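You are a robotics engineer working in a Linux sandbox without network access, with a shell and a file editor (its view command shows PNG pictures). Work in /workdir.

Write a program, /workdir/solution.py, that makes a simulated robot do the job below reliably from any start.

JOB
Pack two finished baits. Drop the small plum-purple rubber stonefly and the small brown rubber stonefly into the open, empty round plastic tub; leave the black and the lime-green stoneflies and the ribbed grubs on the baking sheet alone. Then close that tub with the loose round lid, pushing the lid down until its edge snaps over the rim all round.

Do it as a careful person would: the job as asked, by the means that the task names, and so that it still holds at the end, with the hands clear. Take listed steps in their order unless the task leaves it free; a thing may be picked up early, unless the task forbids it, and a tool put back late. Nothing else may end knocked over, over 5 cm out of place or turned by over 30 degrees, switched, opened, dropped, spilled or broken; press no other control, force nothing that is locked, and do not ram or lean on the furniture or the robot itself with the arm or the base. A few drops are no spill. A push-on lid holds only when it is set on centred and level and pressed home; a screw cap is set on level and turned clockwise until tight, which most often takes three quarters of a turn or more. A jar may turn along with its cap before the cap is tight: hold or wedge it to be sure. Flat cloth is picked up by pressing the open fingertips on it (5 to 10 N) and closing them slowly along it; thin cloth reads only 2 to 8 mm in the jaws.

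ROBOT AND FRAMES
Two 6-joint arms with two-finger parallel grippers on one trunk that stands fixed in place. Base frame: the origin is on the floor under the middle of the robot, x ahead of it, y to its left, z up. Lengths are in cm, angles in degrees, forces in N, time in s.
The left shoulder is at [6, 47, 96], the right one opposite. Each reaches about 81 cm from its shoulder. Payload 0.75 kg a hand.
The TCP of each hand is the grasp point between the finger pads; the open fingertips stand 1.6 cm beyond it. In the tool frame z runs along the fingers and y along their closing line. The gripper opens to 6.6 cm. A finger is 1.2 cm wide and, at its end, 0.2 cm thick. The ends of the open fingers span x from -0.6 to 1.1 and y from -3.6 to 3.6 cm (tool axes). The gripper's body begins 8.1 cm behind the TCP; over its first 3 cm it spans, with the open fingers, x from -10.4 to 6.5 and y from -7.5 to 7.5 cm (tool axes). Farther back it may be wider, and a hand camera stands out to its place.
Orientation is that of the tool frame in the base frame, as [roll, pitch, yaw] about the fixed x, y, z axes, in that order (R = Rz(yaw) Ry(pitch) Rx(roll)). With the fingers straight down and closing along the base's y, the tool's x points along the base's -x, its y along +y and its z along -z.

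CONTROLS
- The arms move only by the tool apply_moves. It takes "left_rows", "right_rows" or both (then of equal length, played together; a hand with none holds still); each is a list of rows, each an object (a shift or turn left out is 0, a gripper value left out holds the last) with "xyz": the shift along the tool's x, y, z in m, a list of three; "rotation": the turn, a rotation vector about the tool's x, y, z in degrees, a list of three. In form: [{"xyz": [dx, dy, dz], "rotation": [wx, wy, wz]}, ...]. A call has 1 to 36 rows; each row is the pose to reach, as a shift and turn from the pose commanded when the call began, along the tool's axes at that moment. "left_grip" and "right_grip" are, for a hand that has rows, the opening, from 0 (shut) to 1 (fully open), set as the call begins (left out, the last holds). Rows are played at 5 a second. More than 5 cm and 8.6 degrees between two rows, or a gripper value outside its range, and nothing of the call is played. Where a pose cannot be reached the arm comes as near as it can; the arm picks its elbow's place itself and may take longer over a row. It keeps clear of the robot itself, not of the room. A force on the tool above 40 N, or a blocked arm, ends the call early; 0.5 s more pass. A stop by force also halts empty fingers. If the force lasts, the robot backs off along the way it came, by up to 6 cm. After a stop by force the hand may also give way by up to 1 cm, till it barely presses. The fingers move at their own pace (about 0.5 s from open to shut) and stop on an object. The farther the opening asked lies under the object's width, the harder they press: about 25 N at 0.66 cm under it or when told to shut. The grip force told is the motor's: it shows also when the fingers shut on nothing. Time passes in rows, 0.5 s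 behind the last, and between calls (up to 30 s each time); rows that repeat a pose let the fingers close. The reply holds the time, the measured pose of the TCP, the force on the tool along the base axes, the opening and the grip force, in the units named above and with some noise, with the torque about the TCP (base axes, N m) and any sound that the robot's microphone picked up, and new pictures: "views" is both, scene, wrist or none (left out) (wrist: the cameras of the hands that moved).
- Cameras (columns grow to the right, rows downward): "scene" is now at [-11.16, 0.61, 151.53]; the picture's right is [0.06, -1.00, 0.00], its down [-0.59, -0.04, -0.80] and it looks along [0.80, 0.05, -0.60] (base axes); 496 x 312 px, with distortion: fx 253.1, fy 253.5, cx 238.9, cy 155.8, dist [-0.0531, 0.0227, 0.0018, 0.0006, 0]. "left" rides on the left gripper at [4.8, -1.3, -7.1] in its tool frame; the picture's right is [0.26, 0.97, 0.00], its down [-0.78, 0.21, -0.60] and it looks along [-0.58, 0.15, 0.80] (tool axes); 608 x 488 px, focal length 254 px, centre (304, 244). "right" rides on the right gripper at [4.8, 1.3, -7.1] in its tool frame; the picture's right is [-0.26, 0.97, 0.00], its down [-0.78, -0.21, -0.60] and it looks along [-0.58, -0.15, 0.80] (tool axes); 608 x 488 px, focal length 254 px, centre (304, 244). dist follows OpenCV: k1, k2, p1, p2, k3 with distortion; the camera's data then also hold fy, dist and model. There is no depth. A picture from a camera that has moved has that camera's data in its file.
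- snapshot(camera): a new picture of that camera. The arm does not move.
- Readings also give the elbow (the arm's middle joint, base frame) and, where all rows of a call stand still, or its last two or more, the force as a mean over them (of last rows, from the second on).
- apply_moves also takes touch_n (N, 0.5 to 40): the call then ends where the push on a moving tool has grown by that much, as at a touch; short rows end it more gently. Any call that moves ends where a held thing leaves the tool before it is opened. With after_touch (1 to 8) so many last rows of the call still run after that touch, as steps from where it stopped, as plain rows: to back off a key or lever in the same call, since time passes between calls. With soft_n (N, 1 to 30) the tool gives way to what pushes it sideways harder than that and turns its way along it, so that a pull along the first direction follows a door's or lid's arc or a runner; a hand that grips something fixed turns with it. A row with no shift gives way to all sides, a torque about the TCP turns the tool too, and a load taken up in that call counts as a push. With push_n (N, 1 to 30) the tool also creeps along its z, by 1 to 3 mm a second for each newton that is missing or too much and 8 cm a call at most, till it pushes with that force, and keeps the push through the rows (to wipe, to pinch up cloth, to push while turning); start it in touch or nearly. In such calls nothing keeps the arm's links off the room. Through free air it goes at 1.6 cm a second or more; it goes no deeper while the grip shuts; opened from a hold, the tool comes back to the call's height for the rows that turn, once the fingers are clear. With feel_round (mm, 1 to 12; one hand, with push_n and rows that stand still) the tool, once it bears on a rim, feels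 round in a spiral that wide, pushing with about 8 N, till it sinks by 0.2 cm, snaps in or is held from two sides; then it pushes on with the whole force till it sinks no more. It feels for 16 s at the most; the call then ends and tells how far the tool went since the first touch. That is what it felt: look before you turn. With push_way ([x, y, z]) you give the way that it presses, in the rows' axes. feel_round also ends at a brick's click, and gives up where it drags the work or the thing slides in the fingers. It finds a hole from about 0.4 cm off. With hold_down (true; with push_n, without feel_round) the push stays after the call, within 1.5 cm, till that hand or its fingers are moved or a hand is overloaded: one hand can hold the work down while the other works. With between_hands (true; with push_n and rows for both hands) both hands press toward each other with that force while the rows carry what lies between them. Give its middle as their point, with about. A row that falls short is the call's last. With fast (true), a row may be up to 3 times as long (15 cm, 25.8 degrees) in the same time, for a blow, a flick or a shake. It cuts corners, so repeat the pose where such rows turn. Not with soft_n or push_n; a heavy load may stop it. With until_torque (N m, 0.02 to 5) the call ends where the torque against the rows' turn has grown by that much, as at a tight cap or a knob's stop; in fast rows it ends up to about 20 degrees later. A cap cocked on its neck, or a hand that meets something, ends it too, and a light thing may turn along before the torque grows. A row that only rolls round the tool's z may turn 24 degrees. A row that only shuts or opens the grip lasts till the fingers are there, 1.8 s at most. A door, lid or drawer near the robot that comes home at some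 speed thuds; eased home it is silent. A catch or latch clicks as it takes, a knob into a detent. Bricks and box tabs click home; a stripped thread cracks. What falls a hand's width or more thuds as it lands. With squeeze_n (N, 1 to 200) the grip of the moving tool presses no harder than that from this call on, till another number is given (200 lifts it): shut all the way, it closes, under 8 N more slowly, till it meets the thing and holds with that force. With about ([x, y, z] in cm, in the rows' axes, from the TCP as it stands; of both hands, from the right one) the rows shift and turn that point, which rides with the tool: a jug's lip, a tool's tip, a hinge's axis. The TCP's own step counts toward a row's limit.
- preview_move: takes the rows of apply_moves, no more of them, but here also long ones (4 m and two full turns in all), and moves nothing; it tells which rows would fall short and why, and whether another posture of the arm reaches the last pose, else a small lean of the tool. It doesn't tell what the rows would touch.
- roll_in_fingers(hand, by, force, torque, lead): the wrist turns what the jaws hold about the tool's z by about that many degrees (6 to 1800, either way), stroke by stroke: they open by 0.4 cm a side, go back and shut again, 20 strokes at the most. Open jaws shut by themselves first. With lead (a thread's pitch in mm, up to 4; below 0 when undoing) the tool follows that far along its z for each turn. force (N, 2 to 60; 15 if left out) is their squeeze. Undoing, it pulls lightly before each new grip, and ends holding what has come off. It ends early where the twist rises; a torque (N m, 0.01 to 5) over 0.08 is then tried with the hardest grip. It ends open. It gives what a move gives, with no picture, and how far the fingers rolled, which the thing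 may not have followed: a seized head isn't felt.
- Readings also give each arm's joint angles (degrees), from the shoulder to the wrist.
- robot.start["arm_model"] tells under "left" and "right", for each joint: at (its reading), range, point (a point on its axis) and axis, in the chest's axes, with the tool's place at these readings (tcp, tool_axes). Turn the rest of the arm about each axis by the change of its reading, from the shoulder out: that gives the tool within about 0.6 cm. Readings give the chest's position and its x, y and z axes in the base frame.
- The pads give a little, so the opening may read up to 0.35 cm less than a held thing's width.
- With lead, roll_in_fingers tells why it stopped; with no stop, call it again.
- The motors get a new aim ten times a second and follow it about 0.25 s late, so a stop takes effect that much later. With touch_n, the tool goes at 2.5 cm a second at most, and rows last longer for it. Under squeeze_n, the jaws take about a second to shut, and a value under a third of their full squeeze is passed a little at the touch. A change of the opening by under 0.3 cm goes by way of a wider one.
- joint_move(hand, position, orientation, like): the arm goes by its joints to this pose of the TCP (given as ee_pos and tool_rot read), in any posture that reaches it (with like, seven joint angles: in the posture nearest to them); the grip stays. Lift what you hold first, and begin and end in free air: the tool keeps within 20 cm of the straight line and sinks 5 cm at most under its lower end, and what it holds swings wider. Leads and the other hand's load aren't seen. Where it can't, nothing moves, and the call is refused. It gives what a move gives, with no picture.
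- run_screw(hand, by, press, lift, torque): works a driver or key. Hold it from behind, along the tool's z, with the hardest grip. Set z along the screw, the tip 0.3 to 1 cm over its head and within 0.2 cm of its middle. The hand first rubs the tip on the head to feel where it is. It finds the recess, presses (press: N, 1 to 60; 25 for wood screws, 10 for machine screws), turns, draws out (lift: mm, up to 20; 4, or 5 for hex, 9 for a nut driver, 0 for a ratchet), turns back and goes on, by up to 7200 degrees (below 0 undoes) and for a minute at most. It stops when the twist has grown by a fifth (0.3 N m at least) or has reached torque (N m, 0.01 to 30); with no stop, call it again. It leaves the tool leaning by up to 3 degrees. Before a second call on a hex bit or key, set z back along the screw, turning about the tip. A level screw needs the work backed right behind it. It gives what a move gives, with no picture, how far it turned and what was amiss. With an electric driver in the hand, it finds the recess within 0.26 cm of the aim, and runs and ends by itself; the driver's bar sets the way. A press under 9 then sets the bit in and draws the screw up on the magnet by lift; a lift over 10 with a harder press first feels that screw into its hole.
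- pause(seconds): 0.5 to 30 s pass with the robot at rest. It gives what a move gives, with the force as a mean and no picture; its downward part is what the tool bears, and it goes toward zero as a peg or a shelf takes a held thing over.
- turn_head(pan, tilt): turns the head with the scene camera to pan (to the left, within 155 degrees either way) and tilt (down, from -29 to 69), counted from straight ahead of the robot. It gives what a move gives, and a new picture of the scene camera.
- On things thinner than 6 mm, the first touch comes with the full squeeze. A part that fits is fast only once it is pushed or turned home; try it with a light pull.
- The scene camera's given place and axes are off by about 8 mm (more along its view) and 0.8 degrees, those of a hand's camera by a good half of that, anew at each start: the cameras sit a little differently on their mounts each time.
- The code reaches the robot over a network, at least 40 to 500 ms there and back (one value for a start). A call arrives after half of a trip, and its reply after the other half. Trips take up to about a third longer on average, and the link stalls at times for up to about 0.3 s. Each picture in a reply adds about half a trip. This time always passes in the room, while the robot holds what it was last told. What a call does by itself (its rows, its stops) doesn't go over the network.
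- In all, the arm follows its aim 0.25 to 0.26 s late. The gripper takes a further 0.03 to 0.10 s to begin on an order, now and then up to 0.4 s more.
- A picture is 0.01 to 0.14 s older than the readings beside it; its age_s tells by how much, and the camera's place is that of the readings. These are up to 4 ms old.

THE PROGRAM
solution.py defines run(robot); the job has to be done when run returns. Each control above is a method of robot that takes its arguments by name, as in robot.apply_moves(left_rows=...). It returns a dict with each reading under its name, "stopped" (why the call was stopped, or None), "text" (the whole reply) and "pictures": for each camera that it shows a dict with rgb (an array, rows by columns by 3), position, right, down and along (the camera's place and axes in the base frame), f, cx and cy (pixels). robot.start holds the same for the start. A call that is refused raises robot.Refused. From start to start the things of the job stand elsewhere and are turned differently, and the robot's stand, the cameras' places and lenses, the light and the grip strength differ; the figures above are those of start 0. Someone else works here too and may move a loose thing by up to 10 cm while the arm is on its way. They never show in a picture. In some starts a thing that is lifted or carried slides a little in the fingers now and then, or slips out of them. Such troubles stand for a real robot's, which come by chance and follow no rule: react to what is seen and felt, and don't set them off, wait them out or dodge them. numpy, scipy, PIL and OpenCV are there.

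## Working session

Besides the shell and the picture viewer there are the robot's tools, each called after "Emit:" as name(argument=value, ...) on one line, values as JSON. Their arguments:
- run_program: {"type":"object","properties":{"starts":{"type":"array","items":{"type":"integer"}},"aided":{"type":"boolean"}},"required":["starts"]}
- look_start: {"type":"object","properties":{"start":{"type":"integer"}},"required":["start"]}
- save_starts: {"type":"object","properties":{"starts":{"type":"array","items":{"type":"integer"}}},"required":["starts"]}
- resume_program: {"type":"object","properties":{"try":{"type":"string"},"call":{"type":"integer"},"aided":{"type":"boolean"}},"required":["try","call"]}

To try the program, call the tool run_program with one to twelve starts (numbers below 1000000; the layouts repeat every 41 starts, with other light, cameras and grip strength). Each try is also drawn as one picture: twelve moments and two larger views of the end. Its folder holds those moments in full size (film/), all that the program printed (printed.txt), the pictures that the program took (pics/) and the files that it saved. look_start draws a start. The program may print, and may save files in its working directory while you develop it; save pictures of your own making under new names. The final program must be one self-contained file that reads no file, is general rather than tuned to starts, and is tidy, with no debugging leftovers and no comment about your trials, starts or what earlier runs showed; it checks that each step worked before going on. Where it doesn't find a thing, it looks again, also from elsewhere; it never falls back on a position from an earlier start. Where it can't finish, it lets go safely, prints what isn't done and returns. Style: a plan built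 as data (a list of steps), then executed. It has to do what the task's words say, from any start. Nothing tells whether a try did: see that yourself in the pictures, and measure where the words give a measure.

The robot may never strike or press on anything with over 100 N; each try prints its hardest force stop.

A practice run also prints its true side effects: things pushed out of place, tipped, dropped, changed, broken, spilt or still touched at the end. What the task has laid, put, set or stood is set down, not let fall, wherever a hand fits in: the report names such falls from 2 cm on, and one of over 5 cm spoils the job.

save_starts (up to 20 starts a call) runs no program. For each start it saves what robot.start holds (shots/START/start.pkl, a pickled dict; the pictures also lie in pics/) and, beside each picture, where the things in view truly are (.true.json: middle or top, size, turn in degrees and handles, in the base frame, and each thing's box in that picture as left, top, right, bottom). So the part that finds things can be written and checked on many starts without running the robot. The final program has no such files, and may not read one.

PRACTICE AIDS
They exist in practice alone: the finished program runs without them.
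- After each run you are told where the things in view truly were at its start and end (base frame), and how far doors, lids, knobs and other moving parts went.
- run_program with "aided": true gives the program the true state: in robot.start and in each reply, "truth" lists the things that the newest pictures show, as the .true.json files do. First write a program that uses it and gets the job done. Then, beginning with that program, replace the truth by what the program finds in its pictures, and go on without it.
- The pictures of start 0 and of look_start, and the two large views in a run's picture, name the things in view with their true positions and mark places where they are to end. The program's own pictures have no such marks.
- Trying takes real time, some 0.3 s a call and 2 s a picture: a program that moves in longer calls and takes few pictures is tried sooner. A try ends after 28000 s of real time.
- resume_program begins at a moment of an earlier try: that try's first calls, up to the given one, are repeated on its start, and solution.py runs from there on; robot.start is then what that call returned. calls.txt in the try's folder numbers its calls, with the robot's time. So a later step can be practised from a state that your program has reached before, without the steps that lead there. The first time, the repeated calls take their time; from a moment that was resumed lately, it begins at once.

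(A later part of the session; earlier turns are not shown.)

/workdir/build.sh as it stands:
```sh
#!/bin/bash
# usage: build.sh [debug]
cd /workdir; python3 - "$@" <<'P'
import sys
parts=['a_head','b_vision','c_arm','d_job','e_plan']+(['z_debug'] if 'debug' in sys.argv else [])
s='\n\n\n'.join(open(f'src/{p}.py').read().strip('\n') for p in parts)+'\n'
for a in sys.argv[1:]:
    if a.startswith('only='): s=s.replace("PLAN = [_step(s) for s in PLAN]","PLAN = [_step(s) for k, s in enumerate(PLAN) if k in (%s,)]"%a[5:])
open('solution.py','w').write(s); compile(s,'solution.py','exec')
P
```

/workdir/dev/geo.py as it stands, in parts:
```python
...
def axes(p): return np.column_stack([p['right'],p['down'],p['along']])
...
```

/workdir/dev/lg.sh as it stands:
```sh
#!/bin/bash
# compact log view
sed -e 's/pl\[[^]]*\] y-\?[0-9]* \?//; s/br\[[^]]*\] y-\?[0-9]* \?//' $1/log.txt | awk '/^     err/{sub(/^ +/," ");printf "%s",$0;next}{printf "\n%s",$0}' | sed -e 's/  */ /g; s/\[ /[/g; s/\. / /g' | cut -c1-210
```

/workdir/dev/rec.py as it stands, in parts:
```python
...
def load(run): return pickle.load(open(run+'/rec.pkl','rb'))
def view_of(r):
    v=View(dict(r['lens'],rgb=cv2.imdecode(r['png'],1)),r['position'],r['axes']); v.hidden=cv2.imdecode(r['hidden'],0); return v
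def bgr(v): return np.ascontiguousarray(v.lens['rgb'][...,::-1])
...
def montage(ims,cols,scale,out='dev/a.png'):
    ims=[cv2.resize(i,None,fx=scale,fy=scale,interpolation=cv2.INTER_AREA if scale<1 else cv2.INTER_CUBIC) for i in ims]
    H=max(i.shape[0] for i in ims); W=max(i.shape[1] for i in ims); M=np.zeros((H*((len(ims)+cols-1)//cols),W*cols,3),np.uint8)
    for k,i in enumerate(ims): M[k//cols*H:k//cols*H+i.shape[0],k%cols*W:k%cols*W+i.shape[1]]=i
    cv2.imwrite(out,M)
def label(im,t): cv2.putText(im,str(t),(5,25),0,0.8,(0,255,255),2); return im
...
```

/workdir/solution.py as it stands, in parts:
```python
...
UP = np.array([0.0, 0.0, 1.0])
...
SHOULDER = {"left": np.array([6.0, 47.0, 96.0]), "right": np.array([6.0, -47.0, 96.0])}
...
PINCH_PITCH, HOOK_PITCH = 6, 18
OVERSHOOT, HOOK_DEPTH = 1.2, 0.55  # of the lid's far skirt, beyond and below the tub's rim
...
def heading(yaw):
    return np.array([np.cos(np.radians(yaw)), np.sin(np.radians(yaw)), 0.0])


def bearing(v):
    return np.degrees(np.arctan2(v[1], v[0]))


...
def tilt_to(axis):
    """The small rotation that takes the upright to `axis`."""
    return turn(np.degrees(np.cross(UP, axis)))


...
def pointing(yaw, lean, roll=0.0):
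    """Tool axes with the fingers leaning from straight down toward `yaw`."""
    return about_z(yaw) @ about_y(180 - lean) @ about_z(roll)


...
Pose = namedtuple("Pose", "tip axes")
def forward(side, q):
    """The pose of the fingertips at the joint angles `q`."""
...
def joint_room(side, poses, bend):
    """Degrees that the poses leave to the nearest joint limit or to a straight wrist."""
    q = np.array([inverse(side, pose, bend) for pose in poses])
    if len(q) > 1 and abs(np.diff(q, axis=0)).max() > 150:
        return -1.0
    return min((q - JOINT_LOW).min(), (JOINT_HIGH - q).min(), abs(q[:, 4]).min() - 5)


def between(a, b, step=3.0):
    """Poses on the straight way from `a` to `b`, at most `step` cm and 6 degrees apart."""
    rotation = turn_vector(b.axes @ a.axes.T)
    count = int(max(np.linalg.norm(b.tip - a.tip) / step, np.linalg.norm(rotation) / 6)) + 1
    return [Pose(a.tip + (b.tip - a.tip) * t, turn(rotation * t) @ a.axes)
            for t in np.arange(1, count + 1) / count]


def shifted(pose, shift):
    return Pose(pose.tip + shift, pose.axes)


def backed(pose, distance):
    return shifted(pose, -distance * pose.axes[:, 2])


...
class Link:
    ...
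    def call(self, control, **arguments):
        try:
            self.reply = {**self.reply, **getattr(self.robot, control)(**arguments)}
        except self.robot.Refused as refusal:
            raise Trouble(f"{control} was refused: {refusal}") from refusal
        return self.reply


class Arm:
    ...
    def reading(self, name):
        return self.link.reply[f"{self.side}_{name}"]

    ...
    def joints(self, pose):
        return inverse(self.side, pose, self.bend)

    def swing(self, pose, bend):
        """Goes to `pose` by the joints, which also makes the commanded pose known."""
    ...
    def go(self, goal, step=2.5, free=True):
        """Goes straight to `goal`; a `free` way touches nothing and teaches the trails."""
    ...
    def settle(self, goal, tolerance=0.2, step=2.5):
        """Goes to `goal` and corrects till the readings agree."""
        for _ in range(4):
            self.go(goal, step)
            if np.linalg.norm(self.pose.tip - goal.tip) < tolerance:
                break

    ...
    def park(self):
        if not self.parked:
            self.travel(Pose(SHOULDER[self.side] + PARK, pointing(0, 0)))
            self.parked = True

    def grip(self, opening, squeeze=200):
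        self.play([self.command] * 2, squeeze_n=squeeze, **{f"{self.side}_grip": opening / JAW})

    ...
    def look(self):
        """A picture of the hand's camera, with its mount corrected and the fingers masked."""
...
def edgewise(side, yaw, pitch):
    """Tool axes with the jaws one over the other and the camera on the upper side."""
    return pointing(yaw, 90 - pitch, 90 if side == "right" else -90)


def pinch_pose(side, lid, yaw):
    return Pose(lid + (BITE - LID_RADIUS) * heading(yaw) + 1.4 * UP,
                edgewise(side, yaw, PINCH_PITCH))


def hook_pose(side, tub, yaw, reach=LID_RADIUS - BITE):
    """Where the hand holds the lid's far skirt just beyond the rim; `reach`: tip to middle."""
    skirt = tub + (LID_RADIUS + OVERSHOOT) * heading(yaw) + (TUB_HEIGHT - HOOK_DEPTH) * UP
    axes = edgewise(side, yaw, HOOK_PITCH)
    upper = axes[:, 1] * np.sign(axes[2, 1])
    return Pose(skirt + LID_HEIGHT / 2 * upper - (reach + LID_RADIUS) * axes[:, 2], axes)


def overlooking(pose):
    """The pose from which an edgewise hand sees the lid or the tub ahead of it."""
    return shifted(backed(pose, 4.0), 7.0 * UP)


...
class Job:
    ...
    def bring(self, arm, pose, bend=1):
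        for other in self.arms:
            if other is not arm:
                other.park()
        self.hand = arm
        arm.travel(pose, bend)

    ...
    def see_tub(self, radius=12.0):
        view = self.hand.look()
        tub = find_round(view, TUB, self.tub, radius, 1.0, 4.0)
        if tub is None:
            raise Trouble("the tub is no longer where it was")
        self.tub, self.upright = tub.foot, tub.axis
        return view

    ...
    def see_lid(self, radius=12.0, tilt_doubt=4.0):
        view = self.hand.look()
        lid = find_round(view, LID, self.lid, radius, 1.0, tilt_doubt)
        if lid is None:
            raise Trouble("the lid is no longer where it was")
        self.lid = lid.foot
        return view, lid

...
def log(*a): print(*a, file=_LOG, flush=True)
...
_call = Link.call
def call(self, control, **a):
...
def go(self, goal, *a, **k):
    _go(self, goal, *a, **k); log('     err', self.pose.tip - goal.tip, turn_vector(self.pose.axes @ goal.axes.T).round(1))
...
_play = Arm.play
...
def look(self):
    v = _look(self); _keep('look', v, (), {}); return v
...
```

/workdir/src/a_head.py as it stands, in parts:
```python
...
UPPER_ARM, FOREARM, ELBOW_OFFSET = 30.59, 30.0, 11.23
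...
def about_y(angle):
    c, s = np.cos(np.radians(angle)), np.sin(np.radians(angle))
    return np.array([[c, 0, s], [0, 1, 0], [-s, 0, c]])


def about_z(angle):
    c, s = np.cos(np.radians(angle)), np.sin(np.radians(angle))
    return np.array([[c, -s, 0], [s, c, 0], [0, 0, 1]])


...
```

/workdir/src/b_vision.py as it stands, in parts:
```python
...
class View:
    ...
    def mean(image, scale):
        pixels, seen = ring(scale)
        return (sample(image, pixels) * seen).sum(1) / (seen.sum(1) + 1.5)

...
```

Emit:
resume_program(try="012_start1", call=56, aided=true)

```text
start 1: the program ran to its end; ended at 111 s after 7 calls; force stops 0; side effects: tub tipped; tub was pushed out of place; tub is still touched; tub/cap does not stay where it was left; picture: runs/016_start1/film.png
truly, at the start (base frame, cm): plum stonefly middle [48.0, 14.9, 94.3], turned 144.0 degrees; bait tub middle [32.2, 14.1, 97.0], turned 81.0 degrees; brown stonefly middle [45.3, 20.6, 94.3], turned -118.0 degrees; jug cap middle [61.9, 17.0, 101.2], turned -90.0 degrees; tub lid middle [42.0, -5.0, 94.6], turned -90.0 degrees; tool drawer middle [43.6, -32.4, 83.5], slid to 0.0 (shut 0.0, open 30.0); tub lid middle [62.9, 14.7, 99.9], turned -90.0 degrees; hook drawer middle [43.6, 10.4, 83.5], slid to 0.0 (shut 0.0, open 30.0); plastisol puck middle [62.9, 14.7, 96.7], turned -90.0 degrees; bait tub middle [62.9, 14.7, 97.4], turned -90.0 degrees; chartreuse bottle cap middle [56.0, -82.0, 108.0], turned -90.0 degrees
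truly, at the end (base frame, cm): plum stonefly middle [48.0, 14.9, 94.3], turned 144.0 degrees; bait tub middle [20.7, 12.6, 86.5], turned 111.0 degrees; brown stonefly middle [45.3, 20.6, 94.3], turned -118.0 degrees; tub lid middle [23.3, 14.5, 90.4], turned -143.0 degrees; hook drawer middle [43.6, 10.4, 83.5], slid to -0.0 (shut 0.0, open 30.0); jug cap middle [61.9, 17.0, 101.2], turned -90.0 degrees; tub lid middle [62.9, 14.7, 99.9], turned -90.0 degrees; plastisol puck middle [62.9, 14.7, 96.7], turned -90.0 degrees; bait tub middle [62.9, 14.7, 97.4], turned -90.0 degrees
truly, parts that move: tool drawer slides from 0 (shut) to 300 (open) mm: 0 at the start, 0 to 0 on the way, 0 at the end; hook drawer slides from 0 (shut) to 300 (open) mm: 0 at the start, 0 to 0 on the way, -0 at the end
```

```bash
cd /workdir; dev/lg.sh runs/016_start1; echo; ls runs/016_start1/film
```

```text
#1 snapshot scene tub[31.0, 13.5, 97.0] t0 lid[32.0, 14.3, 101.1] t22
#2 t109 r r2 {'right_grip': 0.33333333333333337} tip [29.07 11.46 102.38] op 2.21 q [84 30 80 99 -51 12.]
#3 snapshot scene tub[31.0, 13.5, 97.0] t0 lid[31.9, 14.3, 100.7] t17
#4 t110 r r3 tip [21.93 7.5 105 ] op 2.21 q [92 20 90 99 -59 15.]
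#5 snapshot scene tub[20.7, 12.3, 86.6] t49 lid[22.7, 10.8, 98.1] t85
#6 snapshot right tub[20.7, 12.6, 86.5] t43 lid[23.1, 13.7, 90.7] t58
#7 snapshot scene tub[20.7, 12.6, 86.5] t42 lid[23.3, 14.5, 90.4] t62

00_97s.png
01_103s.png
02_103s.png
03_108s.png
04_108s.png
05_109s.png
06_109s.png
07_111s.png
08_111s.png
09_111s.png
10_111s.png
11_111s.png
```

View /workdir/runs/016_start1/film.png

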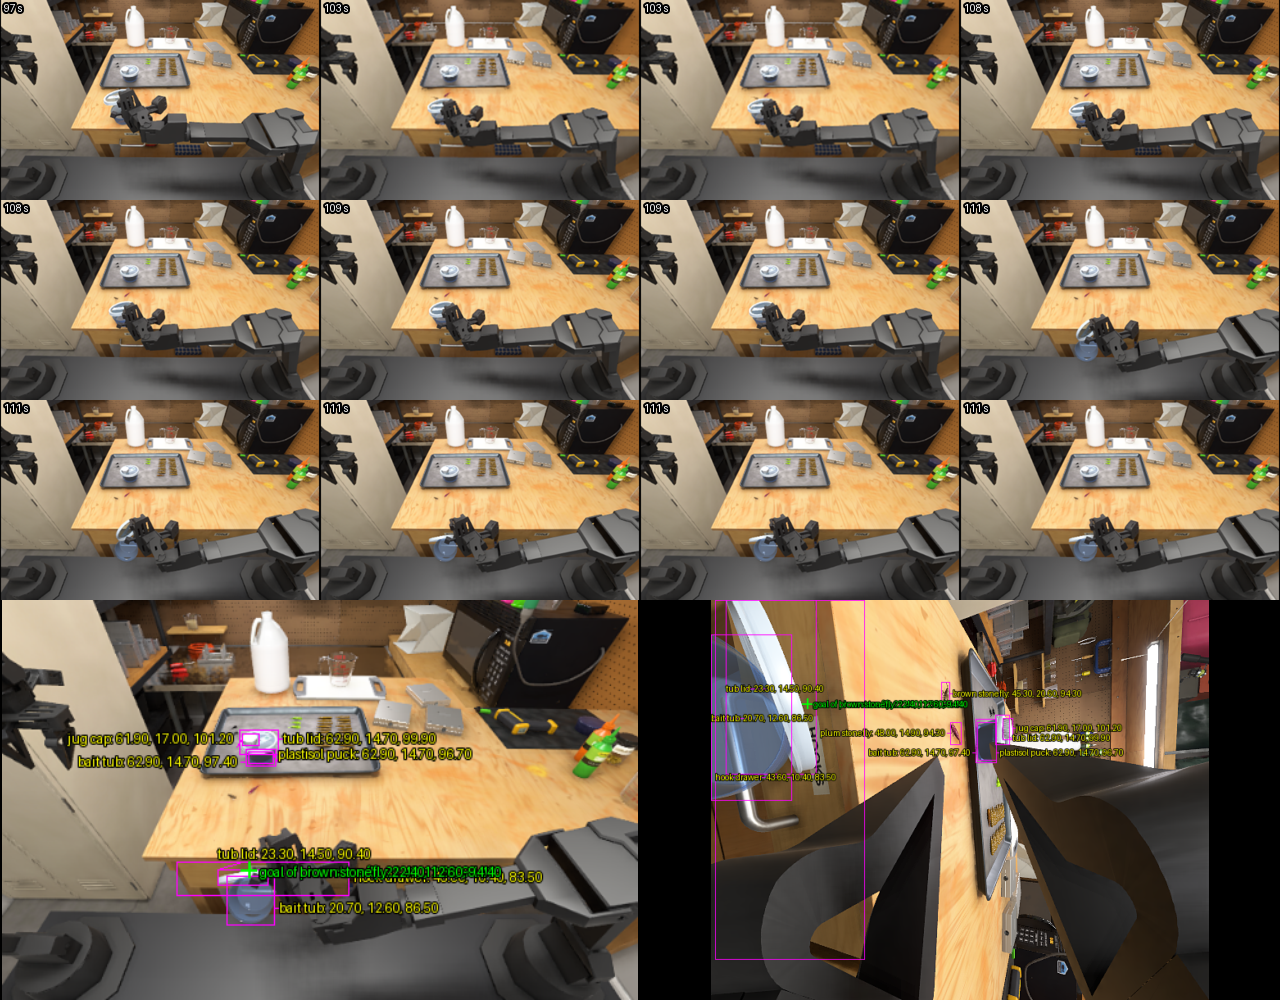

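```bash
cd /workdir; dev/lg.sh runs/012_start1 | sed -n '38,62p'; python3 dev/rec.py runs/012_start1 3 0.8 37 39 40 41 42 43 44
```

```text
#26 t54 r r3 tip [29.61 -1.32 96.75] op 2.59 q [63 27 66 -1 79 5.]
#27 t55 r r1 tip [29.59 -1.35 97.41] op 2.59 q [63 27 65 -1 81 5.]
#28 t56 r jm tip [29.56 -1.3 97.23] op 2.59 q [63 28 65 -1 81 6.]
#29 t61 r r23 tip [29.82 -47.04 115.9 ] op 2.59 q [-0 -18 86 -0 112 -0.] err [-0.18 -0.04 -0.1 ] [-0.1 -0.2 -0 ]
#30 t66 l r23 tip [24.59 -0.43 104.79] op 6.6 q [-68 31 44 -0 100 -0.] err [-0.16 -0.12 -0.29] [0.2 0.4 0.1]
#31 t67 l r2 {'left_grip': 1.0} tip [24.59 -0.45 104.8 ] op 6.6 q [-68 31 44 -0 100 -0.]
#32 snapshot left tub[32.2, 14.1, 97.0] t0 lid[28.6, -1.6, 94.6] t0
 mount_offset (array([-0.32, 0.12, 0.02]), np.float32(0.46511593)) 0.3s
 find_round [27.67 -2.46 94.03] axis [0.7 1.5] sup 0.71 0.2s
 find_front_edge [25.07 -2.42 94.03] -1.0 0.1s
== pinch the lid
#33 t74 l r23 tip [29.83 47.17 116.17] op 6.6 q [0 -18 86 0 112 0.] err [-0.17 0.17 0.17] [0.2 -0.5 -0.1]
#34 t75 r r4 tip [29.93 -47.11 116.09] op 2.59 q [-0 -18 86 -0 112 -0.] err [0.02 -0.02 0.03] [0 0 0.]
#35 t80 r jm tip [20.78 -6.26 111.89] op 2.59 q [97 -6 120 -93 67 -157.]
#36 t82 r r7 tip [20.68 -6.3 102.73] op 2.59 q [97 4 128 80 -70 43.] err [-0.01 0.03 -0.12] [-0.1 0.2 -0.2]
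#37 t83 r r2 {'right_grip': 1.0} tip [20.65 -6.32 102.65] op 6.59 q [98 5 128 80 -70 44.]
#38 snapshot right tub[32.2, 14.1, 97.0] t0 lid[28.6, -1.6, 94.6] t0
 mount_offset (array([-0.56, -0.48, 0.52]), np.float32(0.5915203)) 0.3s
 find_round [28.88 -2.72 93.85] axis [0.6 -1.1] sup 0.84 0.1s
#39 t86 r r6 tip [21.95 -6.57 95.63] op 6.59 q [95 16 132 72 -73 61.] err [0.04 0.02 -0.04] [0.2 -0.2 -0.1]
#40 snapshot right tub[32.2, 14.1, 97.0] t0 lid[28.6, -1.6, 94.6] t0
 mount_offset (array([-0.9 , -0.22, 1.9 ]), np.float32(0.296985)) 0.3s
 find_round [29.13 -2.75 94.19] axis [-0.4 -1.4] sup 0.80 0.2s
#41 t89 r r7 tip [25.27 -4.41 95.53] op 6.59 q [89 18 128 67 -68 61.] err [-0.11 0.24 0.28] [0.5 0.2 0.1]
#42 t90 r r4 tip [25.41 -4.66 95.21] op 6.59 q [88 18 129 67 -68 61.] err [0.03 -0.01 -0.04] [0 0.1 0.2]
```

View /workdir/dev/a.png

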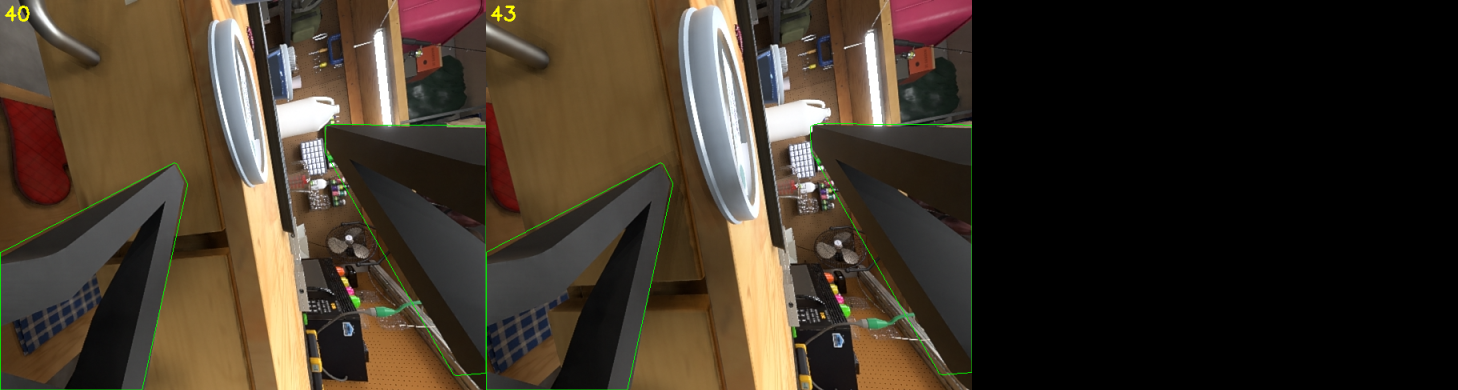

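```bash
cd /workdir; cat > dev/x5.py <<'E'
def T(job):
    r=job.link.call('snapshot',camera='scene'); o={}
    for t in r['truth']:
        if t['name'] in('tub lid','bait tub') and t['centre'][0]<55: o[t['name'][-3:]]=np.array(t['centre'])
    return o
BITE=0.6; HOOK_PITCH=12
def run(robot):
  try:
    job=Job(robot); A=job.hand=job.arms[1]; A.swing(A.pose,-1); yaw=30; h=heading(yaw)
    A.mount=np.array([-0.56,-0.48,0.52]); A.mount_contrast=1
    job.lid=np.array([29.1,-2.75,94.1]); job.tub=np.array([31.5,13.4,93.7])
    _,lid=job.see_lid(2.0)
    pinch=pinch_pose('right',lid.foot,yaw)
    A.settle(backed(pinch,1.5),0.3,1.0)
    _,lid=job.see_lid(2.0)
    pinch=pinch_pose('right',lid.foot,yaw)
    A.settle(pinch,0.15,1.0)
    _,lid=job.see_lid(2.0)
    job.held=(lid.foot+1.0*UP-A.pose.tip)@A.pose.axes*[1,0,1]; log('held',job.held)
    A.grip(0.0); A.look()
    A.go(shifted(A.pose,9*UP+2*heading(0))); A.look()
    job.upright=UP
    def hook():
        pose = hook_pose(A.side, job.tub, yaw, job.held[2])
        rotation = tilt_to(job.upright)
        return Pose(job.tub + rotation @ (pose.tip - job.held[0] * pose.axes[:, 0] - job.tub), rotation @ pose.axes)
    A.go(overlooking(hook())); job.see_tub()
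    A.settle(shifted(hook(),2.5*UP),0.3); job.see_tub(2.0)
    goal=hook(); A.settle(goal,0.2,0.7); A.look()
    goal=shifted(goal,-(OVERSHOOT+0.2)*h); A.go(goal,0.4,free=False); A.look()
  except Exception: log(traceback.format_exc())
  finally: pickle.dump(_REC, open('rec.pkl', 'wb'))
E
./build.sh debug; cat dev/x5.py >> solution.py
```

```text
(no output)
```

Emit:
resume_program(try="012_start1", call=40, aided=true)

```text
start 1: the program ran to its end; ended at 109 s after 20 calls; force stops 0; side effects: none; picture: runs/017_start1/film.png
truly, at the start (base frame, cm): plum stonefly middle [48.0, 14.9, 94.3], turned 144.0 degrees; bait tub middle [32.2, 14.1, 97.0], turned 81.0 degrees; brown stonefly middle [45.3, 20.6, 94.3], turned -118.0 degrees; jug cap middle [61.9, 17.0, 101.2], turned -90.0 degrees; tub lid middle [42.0, -5.0, 94.6], turned -90.0 degrees; tool drawer middle [43.6, -32.4, 83.5], slid to 0.0 (shut 0.0, open 30.0); tub lid middle [62.9, 14.7, 99.9], turned -90.0 degrees; hook drawer middle [43.6, 10.4, 83.5], slid to 0.0 (shut 0.0, open 30.0); plastisol puck middle [62.9, 14.7, 96.7], turned -90.0 degrees; bait tub middle [62.9, 14.7, 97.4], turned -90.0 degrees; chartreuse bottle cap middle [56.0, -82.0, 108.0], turned -90.0 degrees
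truly, at the end (base frame, cm): plum stonefly middle [48.0, 14.9, 94.3], turned 144.0 degrees; bait tub middle [32.2, 14.1, 97.0], turned 81.0 degrees; brown stonefly middle [45.3, 20.6, 94.3], turned -118.0 degrees; tub lid middle [28.5, -1.5, 94.6], turned -90.0 degrees; hook drawer middle [43.6, 10.4, 83.5], slid to 0.0 (shut 0.0, open 30.0); jug cap middle [61.9, 17.0, 101.2], turned -90.0 degrees; tub lid middle [62.9, 14.7, 99.9], turned -90.0 degrees; plastisol puck middle [62.9, 14.7, 96.7], turned -90.0 degrees; bait tub middle [62.9, 14.7, 97.4], turned -90.0 degrees; amber grub middle [65.3, -3.8, 94.9]
truly, parts that move: tool drawer slides from 0 (shut) to 300 (open) mm: 0 at the start, 0 to 0 on the way, 0 at the end; hook drawer slides from 0 (shut) to 300 (open) mm: 0 at the start, 0 to 0 on the way, 0 at the end
```

```bash
cd /workdir; R=$(ls -d runs/* | tail -1); echo $R; dev/lg.sh $R
```

```text
runs/017_start1

#1 t86 r jm tip [21.95 -6.58 95.52] op 6.61 q [95 16 132 -108 73 -119.]
#2 snapshot right tub[32.2, 14.1, 97.0] t0 lid[28.5, -1.5, 94.6] t0
 find_round [27.87 -3.6 94.52] axis [0.1 0.1] sup 0.65 0.3s
#3 t88 r r4 tip [22.15 -6.9 95.83] op 6.61 q [94 14 134 71 -71 59.] err [-0.01 -0.01 -0.25] [-0.6 0.2 0.1]
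#4 snapshot right tub[32.2, 14.1, 97.0] t0 lid[28.5, -1.5, 94.6] t0
 find_round [24.71 -6.12 95.68] axis [0.1 4.5] sup 0.40 0.3s
#5 t91 r r6 tip [20.3 -8.81 96.99] op 6.61 q [99 10 137 75 -73 58.] err [0.01 -0.14 -0.08] [0.1 0.5 -0.1]
#6 t92 r r4 tip [20.25 -8.59 97.19] op 6.61 q [99 10 137 75 -73 58.] err [-0.04 0.08 0.11] [-0.1 -0.1 0.1]
#7 snapshot right tub[32.2, 14.1, 97.0] t0 lid[28.5, -1.5, 94.6] t0
 find_round [25.18 -5.79 95.77] axis [-1 3.3] sup 0.36 0.3s
held [-0.06 0 5.68]
#8 t94 r r2 {'right_grip': 0.0} tip [20.19 -8.48 97.29] op 0.0 q [99 10 136 75 -74 58.]
#9 snapshot right tub[32.2, 14.1, 97.0] t0 lid[28.5, -1.5, 94.6] t0
#10 t97 r r7 tip [22.24 -8.57 106.21] op 0.0 q [95 -5 131 79 -67 38.] err [0.06 -0.09 -0.09] [-0.1 0.2 -0.5]
#11 snapshot right tub[32.2, 14.1, 97.0] t0 lid[28.5, -1.5, 94.6] t0
#12 t100 r r11 tip [24.64 9.47 109.54] op 0.0 q [89 22 83 95 -58 10.] err [0.11 0.03 -0.3 ] [-0.3 -0.3 0 ]
#13 snapshot right tub[32.2, 14.1, 97.0] t0 lid[28.5, -1.5, 94.6] t0
 find_round [31.85 13.23 93.66] axis [1.6 -2.1] sup 0.89 0.2s
#14 t102 r r6 tip [28.44 11.1 104.57] op 0.0 q [85 28 83 89 -52 21.] err [-0.05 0.18 0.09] [0.5 0.1 -0 ]
#15 snapshot right tub[32.2, 14.1, 97.0] t0 lid[28.5, -1.5, 94.6] t0
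 find_round [31.94 13.22 94.01] axis [3.8 -1.3] sup 0.59 0.2s
#16 t105 r r7 tip [28.94 11.02 102.77] op 0.0 q [84 29 84 91 -51 21.] err [0.02 -0.01 0.28] [0.2 -0.3 -0.1]
#17 t107 r r4 tip [28.9 11.07 102.32] op 0.0 q [84 29 84 91 -50 21.] err [-0.01 0.05 -0.17] [-0.1 0.5 0.3]
#18 snapshot right tub[32.2, 14.1, 97.0] t0 lid[28.5, -1.5, 94.6] t0
#19 t109 r r7 tip [27.67 10.35 101.4 ] op 0.0 q [85 28 87 90 -52 22.] err [-0.03 0.03 -1.08] [-1.2 0 0.1]
#20 snapshot right tub[32.2, 14.1, 97.0] t0 lid[28.5, -1.5, 94.6] t0
```

```bash
cd /workdir; cat > dev/x6.py <<'E'
def run(robot):
  D=[]
  try:
    job=Job(robot); A=job.hand=job.arms[1]; A.swing(shifted(A.pose,6*UP),-1)
    def rec(tag): D.append((tag,job.link.reply['time'],A.joints(A.command),A.joints(A.pose),A.reading('force'),A.pose.tip))
    def to(c,rows=2,tag=''):
        _play(A,[forward(A.side,c)]*rows); rec(tag)
    c=A.joints(A.command); rec('start')
    for j in (1,2):
        e=np.eye(6)[j]
        for d,n in ((-0.3,12),(0.3,12),(-0.3,12)):
            for k in range(n): c=c+d*e; to(c,2,'j%d'%j)
            for k in range(3): _call(job.link,'pause',seconds=3); rec('pause')
        c=c+1.8*e; to(c,2,'mid')
        for k in range(3): _call(job.link,'pause',seconds=3); rec('pause')
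  except Exception: log(traceback.format_exc())
  finally: pickle.dump(D, open('d.pkl', 'wb'))
E
./build.sh debug; cat dev/x6.py >> solution.py
```

```text
(no output)
```

Emit:
resume_program(try="017_start1", call=54, aided=true)

```text
start 1: the program ran to its end; ended at 274 s after 99 calls; force stops 0; side effects: none; picture: runs/018_start1/film.png
truly, at the start (base frame, cm): plum stonefly middle [48.0, 14.9, 94.3], turned 144.0 degrees; bait tub middle [32.2, 14.1, 97.0], turned 81.0 degrees; brown stonefly middle [45.3, 20.6, 94.3], turned -118.0 degrees; jug cap middle [61.9, 17.0, 101.2], turned -90.0 degrees; tub lid middle [42.0, -5.0, 94.6], turned -90.0 degrees; tool drawer middle [43.6, -32.4, 83.5], slid to 0.0 (shut 0.0, open 30.0); tub lid middle [62.9, 14.7, 99.9], turned -90.0 degrees; hook drawer middle [43.6, 10.4, 83.5], slid to 0.0 (shut 0.0, open 30.0); plastisol puck middle [62.9, 14.7, 96.7], turned -90.0 degrees; bait tub middle [62.9, 14.7, 97.4], turned -90.0 degrees; chartreuse bottle cap middle [56.0, -82.0, 108.0], turned -90.0 degrees
truly, at the end (base frame, cm): plum stonefly middle [48.0, 14.9, 94.3], turned 144.0 degrees; bait tub middle [32.2, 14.1, 97.0], turned 81.0 degrees; brown stonefly middle [45.3, 20.6, 94.3], turned -118.0 degrees; tub lid middle [28.5, -1.5, 94.6], turned -90.0 degrees; hook drawer middle [43.6, 10.4, 83.5], slid to 0.0 (shut 0.0, open 30.0); jug cap middle [61.9, 17.0, 101.2], turned -90.0 degrees; tub lid middle [62.9, 14.7, 99.9], turned -90.0 degrees; plastisol puck middle [62.9, 14.7, 96.7], turned -90.0 degrees; bait tub middle [62.9, 14.7, 97.4], turned -90.0 degrees; amber grub middle [65.3, -3.8, 94.9]
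truly, parts that move: tool drawer slides from 0 (shut) to 300 (open) mm: 0 at the start, 0 to 0 on the way, 0 at the end; hook drawer slides from 0 (shut) to 300 (open) mm: 0 at the start, 0 to 0 on the way, 0 at the end
```

```bash
cd /workdir; R=$(ls -d runs/* | tail -1); echo $R; python3 - $R <<'E'
import pickle,sys,numpy as np
import matplotlib; matplotlib.use('Agg')
E
python3 - $R <<'E'
import pickle,sys,numpy as np
np.set_printoptions(precision=2,suppress=True,linewidth=200)
D=pickle.load(open(sys.argv[1]+'/d.pkl','rb'))
print(D[0])
s=''
for tag,t,c,q,f,tip in D:
    s+='%s c%.2f,%.2f q%.2f,%.2f | '%(tag[:2],c[1],c[2],q[1],q[2])
print(s)
E
```

```text
runs/018_start1
('start', 103.3, array([ 84.6 ,  23.97,  77.28,  96.96, -52.73,   7.96]), array([ 84.55,  26.66,  78.36,  96.8 , -52.41,   8.57]), [1.4, -0.8, -8.5], array([ 28.41,  11.43, 107.  ]))
st c23.97,77.28 q26.66,78.36 | j1 c23.67,77.28 q26.57,77.87 | j1 c23.37,77.28 q26.08,77.86 | j1 c23.07,77.28 q25.86,77.76 | j1 c22.77,77.28 q25.37,77.81 | j1 c22.47,77.28 q25.03,77.85 | j1 c22.17,77.28 q24.80,77.73 | j1 c21.87,77.28 q24.51,77.73 | j1 c21.57,77.28 q24.22,77.87 | j1 c21.27,77.28 q24.00,77.83 | j1 c20.97,77.28 q23.56,77.83 | j1 c20.67,77.28 q23.21,77.79 | j1 c20.37,77.28 q22.93,77.76 | pa c20.37,77.28 q22.77,77.81 | pa c20.37,77.28 q22.69,77.78 | pa c20.37,77.28 q22.55,77.85 | j1 c20.67,77.28 q22.53,77.82 | j1 c20.97,77.28 q22.54,77.78 | j1 c21.27,77.28 q22.52,77.81 | j1 c21.57,77.28 q22.52,77.87 | j1 c21.87,77.28 q22.53,77.85 | j1 c22.17,77.28 q22.56,77.89 | j1 c22.47,77.28 q22.60,77.90 | j1 c22.77,77.28 q23.00,77.88 | j1 c23.07,77.28 q23.29,77.89 | j1 c23.37,77.28 q23.61,77.89 | j1 c23.67,77.28 q23.91,77.90 | j1 c23.97,77.28 q24.26,77.81 | pa c23.97,77.28 q24.31,77.65 | pa c23.97,77.28 q24.38,77.51 | pa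 c23.97,77.28 q24.43,77.46 | j1 c23.67,77.28 q24.45,77.43 | j1 c23.37,77.28 q24.44,77.46 | j1 c23.07,77.28 q24.45,77.43 | j1 c22.77,77.28 q24.42,77.47 | j1 c22.47,77.28 q24.40,77.51 | j1 c22.17,77.28 q24.36,77.56 | j1 c21.87,77.28 q24.34,77.49 | j1 c21.57,77.28 q24.30,77.53 | j1 c21.27,77.28 q23.96,77.44 | j1 c20.97,77.28 q23.70,77.43 | j1 c20.67,77.28 q23.32,77.47 | j1 c20.37,77.28 q23.13,77.50 | pa c20.37,77.28 q22.94,77.60 | pa c20.37,77.28 q22.88,77.60 | pa c20.37,77.28 q22.71,77.71 | mi c22.17,77.28 q22.71,77.71 | pa c22.17,77.28 q22.74,77.75 | pa c22.17,77.28 q22.81,77.75 | pa c22.17,77.28 q22.85,77.79 | j2 c22.17,76.98 q22.86,77.79 | j2 c22.17,76.68 q22.89,77.57 | j2 c22.17,76.38 q22.89,77.07 | j2 c22.17,76.08 q22.90,77.05 | j2 c22.17,75.78 q22.91,76.96 | j2 c22.17,75.48 q22.93,76.74 | j2 c22.17,75.18 q22.96,76.24 | j2 c22.17,74.88 q22.89,76.19 | j2 c22.17,74.58 q22.91,75.83 | j2 c22.17,74.28 q22.92,75.41 | j2 c22.17,73.98 q22.94,74.89 | j2 c22.17,73.68 q22.92,74.86 | pa c22.17,73.68 q22.86,74.82 | pa c22.17,73.68 q22.95,74.64 | pa c22.17,73.68 q22.97,74.53 | j2 c22.17,73.98 q22.97,74.53 | j2 c22.17,74.28 q23.01,74.52 | j2 c22.17,74.58 q23.03,74.57 | j2 c22.17,74.88 q23.01,75.01 | j2 c22.17,75.18 q22.99,75.37 | j2 c22.17,75.48 q23.01,75.73 | j2 c22.17,75.78 q22.99,75.98 | j2 c22.17,76.08 q23.07,76.20 | j2 c22.17,76.38 q23.08,76.42 | j2 c22.17,76.68 q23.03,76.91 | j2 c22.17,76.98 q23.04,77.11 | j2 c22.17,77.28 q23.02,77.47 | pa c22.17,77.28 q23.03,77.57 | pa c22.17,77.28 q23.08,77.64 | pa c22.17,77.28 q23.07,77.71 | j2 c22.17,76.98 q23.08,77.71 | j2 c22.17,76.68 q23.08,77.70 | j2 c22.17,76.38 q23.06,77.46 | j2 c22.17,76.08 q23.06,77.37 | j2 c22.17,75.78 q23.12,76.79 | j2 c22.17,75.48 q23.11,76.72 | j2 c22.17,75.18 q23.15,76.33 | j2 c22.17,74.88 q23.09,75.95 | j2 c22.17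,74.58 q23.10,75.75 | j2 c22.17,74.28 q23.12,75.33 | j2 c22.17,73.98 q23.09,75.01 | j2 c22.17,73.68 q23.09,74.64 | pa c22.17,73.68 q23.08,74.52 | pa c22.17,73.68 q23.14,74.32 | pa c22.17,73.68 q23.13,74.23 | mi c22.17,75.48 q23.13,75.72 | pa c22.17,75.48 q23.04,76.04 | pa c22.17,75.48 q23.08,76.14 | pa c22.17,75.48 q23.06,76.14 | Traceback (most recent call last):
  File "<stdin>", line 2, in <module>
ModuleNotFoundError: No module named 'matplotlib'
```

```bash
cd /workdir; ls runs/*/tr.pkl; cat > dev/t_trail.py <<'E'
import sys,glob; sys.path.insert(0,'dev')
from rec import *
def levers(q):
    sw=about_z(q[0]); out=sw[:,0]
    up=(sw@about_y(q[1]+ELBOW_OFFSET))[:,2]@out; fo=(sw@about_y(q[1]+q[2]))[:,2]@out; ha=forward('left',q).axes[:,2]@out
    return up,fo,ha
rows={}
for f in sorted(glob.glob('runs/*/tr.pkl')):
    st=f.split('/')[1].split('_')[1]
    for t in pickle.load(open(f,'rb')):
        if t['o'] or t['runs'] is None: continue
        for j in range(6):
            mv=t['q'][j]-t['q0'][j]
            if abs(t['runs'][j])>1.5 and mv*t['runs'][j]>0 and abs(mv)>0.5:
                rows.setdefault((j,int(np.sign(t['runs'][j]))),[]).append((st,t['side'],*levers(t['q']),t['q'][j]-t['c'][-1][j],mv))
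for k in sorted(rows):
    R=rows[k]; X=np.array([r[2:5]+(1,) for r in R]); y=np.array([r[5] for r in R])
    w=np.linalg.lstsq(X,y,rcond=None)[0]; res=y-X@w
    print(k,len(R),'mean %.2f sd %.2f'%(y.mean(),y.std()),'w',w,'res %.2f'%res.std(), {s:round(float(np.mean([e for e,r in zip(res,R) if r[:2]==s])),2) for s in sorted({r[:2] for r in R})} if k[0] in(1,2) else '')
E
python3 dev/t_trail.py
```

```text
runs/012_start1/tr.pkl
(0, -1) 8 mean 0.17 sd 0.06 w [-0.06  0.09  0.21  0.07] res 0.04 
(0, 1) 5 mean -0.07 sd 0.17 w [  6.71 -76.31  -8.28  71.44] res 0.05 
(1, -1) 5 mean 2.21 sd 0.52 w [ 0.71  1.47  1.39 -0.  ] res 0.15 {('start1', 'left'): -0.03, ('start1', 'right'): 0.01}
(1, 1) 12 mean 0.22 sd 0.26 w [ 0.89 -0.02 -0.05 -0.21] res 0.16 {('start1', 'left'): -0.13, ('start1', 'right'): 0.03}
(2, -1) 11 mean 0.82 sd 0.31 w [-0.51  0.9   0.47  0.14] res 0.27 {('start1', 'left'): 0.22, ('start1', 'right'): -0.05}
(2, 1) 9 mean -0.03 sd 0.19 w [ 0.24  0.34 -0.34 -0.34] res 0.15 {('start1', 'left'): 0.0, ('start1', 'right'): -0.0}
(3, -1) 6 mean 0.27 sd 0.25 w [-0.57  0.18  1.08 -0.01] res 0.14 
(3, 1) 4 mean 0.22 sd 0.26 w [-9.28 12.48 -2.96 -5.32] res 0.00 
(4, -1) 8 mean 0.18 sd 0.20 w [ 0.06 -0.64  0.1   0.69] res 0.17 
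(4, 1) 10 mean -0.16 sd 0.20 w [ 0.42 -0.15 -0.34 -0.07] res 0.15 
(5, -1) 5 mean 0.12 sd 0.24 w [ 0.13 -0.72  0.26  0.65] res 0.21 
(5, 1) 10 mean -0.08 sd 0.27 w [-0.12 -0.59 -0.37  0.59] res 0.23 
```

```bash
cd /workdir; cat > dev/x7.py <<'E'
def run(robot):
  D=[]; rng=np.random.default_rng(int(abs(robot.start['right_force'][0])*100+abs(robot.start['left_force'][0])*1000))
  try:
    job=Job(robot)
    for a in job.arms: a.park()
    for A in job.arms:
      s=1 if A.side=='left' else -1; n=0
      for bend in (1,-1):
        k=0
        while k<6:
          p=np.array([rng.uniform(22,52),s*rng.uniform(-15,35),rng.uniform(110,114)]); b=bearing(p-SHOULDER[A.side])
          pose=Pose(p,pointing(b+rng.uniform(-30,30),rng.uniform(0,45)) if bend==1 else edgewise(A.side,-s*rng.uniform(0,50),12))
          if joint_room(A.side,[pose],bend)<12: continue
          k+=1; job.bring(A,pose,bend); c=A.joints(A.command); sg=rng.choice([-1,1],6); sg[2]=-sg[1]
          for d in (0,2,-2,2):
              cs=[forward(A.side,c+d*sg*np.array([.6,1.2,1,.8,.8,.8]))]
              q0=A.joints(A.pose); _play(A,between(A.command,cs[0],1.0)+cs*2)
              D.append((A.side,d,sg,q0,A.joints(A.command),A.joints(A.pose)))
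      A.park()
  except Exception: log(traceback.format_exc()); print(traceback.format_exc()[-300:])
  finally: pickle.dump(D, open('d.pkl', 'wb'))
E
./build.sh debug; cat dev/x7.py >> solution.py
```

```text
(no output)
```

Emit:
run_program(starts=[1,2,13], aided=true)

```text
start 1: the program ran to its end; ended at 269 s after 134 calls; force stops 0; side effects: none; picture: runs/019_start1/film.png
truly, at the start (base frame, cm): plum stonefly middle [48.0, 14.9, 94.3], turned 144.0 degrees; bait tub middle [32.2, 14.1, 97.0], turned 81.0 degrees; brown stonefly middle [45.3, 20.6, 94.3], turned -118.0 degrees; jug cap middle [61.9, 17.0, 101.2], turned -90.0 degrees; tub lid middle [42.0, -5.0, 94.6], turned -90.0 degrees; tool drawer middle [43.6, -32.4, 83.5], slid to 0.0 (shut 0.0, open 30.0); tub lid middle [62.9, 14.7, 99.9], turned -90.0 degrees; hook drawer middle [43.6, 10.4, 83.5], slid to 0.0 (shut 0.0, open 30.0); plastisol puck middle [62.9, 14.7, 96.7], turned -90.0 degrees; bait tub middle [62.9, 14.7, 97.4], turned -90.0 degrees; chartreuse bottle cap middle [56.0, -82.0, 108.0], turned -90.0 degrees
truly, at the end (base frame, cm): plum stonefly middle [48.0, 14.9, 94.3], turned 144.0 degrees; bait tub middle [32.2, 14.1, 97.0], turned 81.0 degrees; brown stonefly middle [45.3, 20.6, 94.3], turned -118.0 degrees; tool drawer middle [43.6, -32.4, 83.5], slid to 0.0 (shut 0.0, open 30.0); chartreuse bottle cap middle [56.0, -82.0, 108.0], turned -90.0 degrees
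truly, parts that move: tool drawer slides from 0 (shut) to 300 (open) mm: 0 at the start, 0 to 0 on the way, 0 at the end; hook drawer slides from 0 (shut) to 300 (open) mm: 0 at the start, 0 to 0 on the way, 0 at the end

start 2: the program ran to its end; ended at 244 s after 134 calls; force stops 0; side effects: none; picture: runs/019_start2/film.png
truly, at the start (base frame, cm): plum stonefly middle [52.5, 27.0, 94.3], turned 27.0 degrees; bait tub middle [43.7, 7.9, 97.0], turned 99.0 degrees; brown stonefly middle [42.5, 29.9, 94.3], turned -133.0 degrees; tool drawer middle [48.6, -37.4, 83.5], slid to 0.0 (shut 0.0, open 30.0); jug cap middle [66.9, 12.0, 101.2], turned -90.0 degrees; tub lid middle [47.0, -10.0, 94.6], turned -90.0 degrees; hook drawer middle [48.6, 5.4, 83.5], slid to 0.0 (shut 0.0, open 30.0); tub lid middle [67.9, 9.7, 99.9], turned -90.0 degrees
truly, at the end (base frame, cm): plum stonefly middle [52.5, 27.0, 94.3], turned 27.0 degrees; bait tub middle [43.7, 7.9, 97.0], turned 99.0 degrees; brown stonefly middle [42.5, 29.9, 94.3], turned -133.0 degrees; tool drawer middle [48.6, -37.4, 83.5], slid to 0.0 (shut 0.0, open 30.0)
truly, parts that move: tool drawer slides from 0 (shut) to 300 (open) mm: 0 at the start, 0 to 0 on the way, 0 at the end; hook drawer slides from 0 (shut) to 300 (open) mm: 0 at the start, 0 to 0 on the way, 0 at the end

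start 13: the program ran to its end; ended at 266 s after 134 calls; force stops 0; side effects: none; picture: runs/019_start13/film.png
truly, at the start (base frame, cm): plum stonefly middle [33.9, 13.0, 94.3], turned -75.0 degrees; bait tub middle [34.0, -8.1, 97.0], turned -121.0 degrees; brown stonefly middle [44.7, 13.6, 94.3], turned 108.0 degrees; tub lid middle [42.0, -25.0, 94.6], turned -90.0 degrees; hook drawer middle [43.6, -9.6, 83.5], slid to 0.0 (shut 0.0, open 30.0); jug cap middle [61.9, -3.0, 101.2], turned -90.0 degrees; tub lid middle [62.9, -5.3, 99.9], turned -90.0 degrees; plastisol puck middle [62.9, -5.3, 96.7], turned -90.0 degrees; bait tub middle [62.9, -5.3, 97.4], turned -90.0 degrees; amber grub middle [65.3, -23.8, 94.9]; olive grub middle [68.0, -24.6, 94.9], turned -88.0 degrees
truly, at the end (base frame, cm): bait tub middle [34.0, -8.1, 97.0], turned -121.0 degrees; brown stonefly middle [44.7, 13.6, 94.3], turned 108.0 degrees; tub lid middle [42.0, -25.0, 94.6], turned -90.0 degrees; tool drawer middle [43.6, -52.4, 83.5], slid to 0.0 (shut 0.0, open 30.0)
truly, parts that move: hook drawer slides from 0 (shut) to 300 (open) mm: 0 at the start, 0 to 0 on the way, 0 at the end; tool drawer slides from 0 (shut) to 300 (open) mm: 0 at the start, 0 to 0 on the way, 0 at the end
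```

```bash
cd /workdir; cat > dev/t_trail.py <<'E'
import sys,glob; sys.path.insert(0,'dev')
from rec import *
def levers(q):
    sw=about_z(q[0]); out=sw[:,0]
    up=(sw@about_y(q[1]+ELBOW_OFFSET))[:,2]@out; fo=(sw@about_y(q[1]+q[2]))[:,2]@out; ax=forward('left',q).axes; ha=ax[:,2]@out
    fa=sw@about_y(q[1]+q[2]); a4=fa[:,2]; a5=(fa@about_z(q[3]))[:,1]
    return up,fo,ha,np.cross(ax[:,2],-UP)@a4,np.cross(ax[:,2],-UP)@a5,np.cross(ax[:,0],-UP)@ax[:,2]
rows={}
for f in sorted(glob.glob('runs/019*/d.pkl')):
    st=f.split('/')[1].split('_')[1]
    for side,d,sg,q0,c,q in pickle.load(open(f,'rb')):
        for j in range(6):
            mv=q[j]-q0[j]
            if d and abs(mv)>0.7: rows.setdefault((j,int(np.sign(mv))),[]).append((st[5:],side[0],*levers(q),q[j]-c[j],mv))
use={0:[],1:[0,1,2],2:[1,2],3:[3],4:[4],5:[5]}
for k in sorted(rows):
    R=rows[k]; X=np.array([[r[2+i] for i in use[k[0]]]+[1] for r in R]); y=np.array([r[8] for r in R])
    w=np.linalg.lstsq(X,y,rcond=None)[0]; res=y-X@w
    print(k,len(R),'mean %.2f sd %.2f'%(y.mean(),y.std()),'w',w,'res %.2f'%res.std(), ' '.join('%s%s %.2f/%.2f'%(*s,np.mean(e),np.std(e)) for s in sorted({r[:2] for r in R}) for e in [[e for e,r in zip(res,R) if r[:2]==s]]))
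E
ls runs | tail -3; python3 dev/t_trail.py
```

```text
019_start1
019_start13
019_start2
(0, -1) 100 mean 0.14 sd 0.11 w [0.14] res 0.11 1l -0.02/0.09 1r 0.06/0.10 13l -0.02/0.12 13r -0.01/0.08 2l -0.00/0.13 2r -0.02/0.12
(0, 1) 114 mean -0.11 sd 0.13 w [-0.11] res 0.13 1l 0.01/0.09 1r -0.03/0.09 13l -0.07/0.10 13r 0.05/0.12 2l 0.03/0.16 2r 0.01/0.18
(1, -1) 92 mean 1.88 sd 0.60 w [1.58 1.42 0.26 0.21] res 0.13 1l -0.04/0.07 1r 0.10/0.15 13l -0.00/0.11 13r 0.03/0.12 2l 0.01/0.13 2r -0.09/0.09
(1, 1) 96 mean 0.10 sd 0.22 w [ 0.51  1.38  0.18 -1.42] res 0.12 1l 0.02/0.10 1r 0.02/0.15 13l 0.01/0.10 13r -0.03/0.11 2l -0.06/0.11 2r 0.03/0.10
(2, -1) 98 mean 0.82 sd 0.19 w [-1.72 -0.03  2.5 ] res 0.19 1l -0.05/0.15 1r -0.03/0.26 13l -0.08/0.19 13r 0.03/0.13 2l 0.11/0.13 2r 0.03/0.13
(2, 1) 114 mean -0.05 sd 0.18 w [ 0.51  0.01 -0.56] res 0.18 1l -0.05/0.15 1r -0.10/0.20 13l 0.07/0.17 13r 0.03/0.15 2l -0.05/0.15 2r 0.10/0.18
(3, -1) 106 mean 0.15 sd 0.28 w [0.43 0.14] res 0.19 1l -0.08/0.13 1r -0.01/0.17 13l 0.04/0.18 13r -0.05/0.13 2l 0.07/0.28 2r 0.02/0.17
(3, 1) 108 mean -0.20 sd 0.34 w [ 0.44 -0.18] res 0.25 1l -0.11/0.19 1r 0.05/0.20 13l 0.05/0.33 13r 0.03/0.24 2l 0.05/0.24 2r -0.07/0.25
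(4, -1) 106 mean 0.31 sd 0.22 w [0.33 0.22] res 0.20 1l -0.06/0.14 1r 0.09/0.18 13l -0.06/0.20 13r -0.06/0.14 2l 0.02/0.22 2r 0.03/0.24
(4, 1) 107 mean -0.21 sd 0.19 w [ 0.35 -0.28] res 0.17 1l 0.01/0.14 1r -0.03/0.15 13l -0.01/0.18 13r -0.00/0.17 2l 0.05/0.23 2r -0.02/0.16
(5, -1) 109 mean 0.20 sd 0.21 w [-0.04  0.2 ] res 0.21 1l 0.04/0.20 1r -0.02/0.16 13l 0.03/0.25 13r 0.04/0.15 2l -0.10/0.25 2r -0.01/0.21
(5, 1) 106 mean -0.13 sd 0.31 w [-0.22 -0.13] res 0.27 1l 0.17/0.23 1r 0.01/0.27 13l -0.09/0.26 13r -0.09/0.23 2l -0.06/0.21 2r 0.10/0.30
```

```bash
cd /workdir; cat > dev/t1.py <<'E'
import sys; sys.path.insert(0,'dev')
from rec import *
R={r['n']:r for r in load('runs/012_start1')}
ims=[]
for n in (38,43,46,58):
    v=view_of(R[n]); im=bgr(v)
    ims.append(label(im[0:300,130:380].copy(),n))
montage(ims,4,2.0)
E
python3 dev/t1.py
```

```text
(no output)
```

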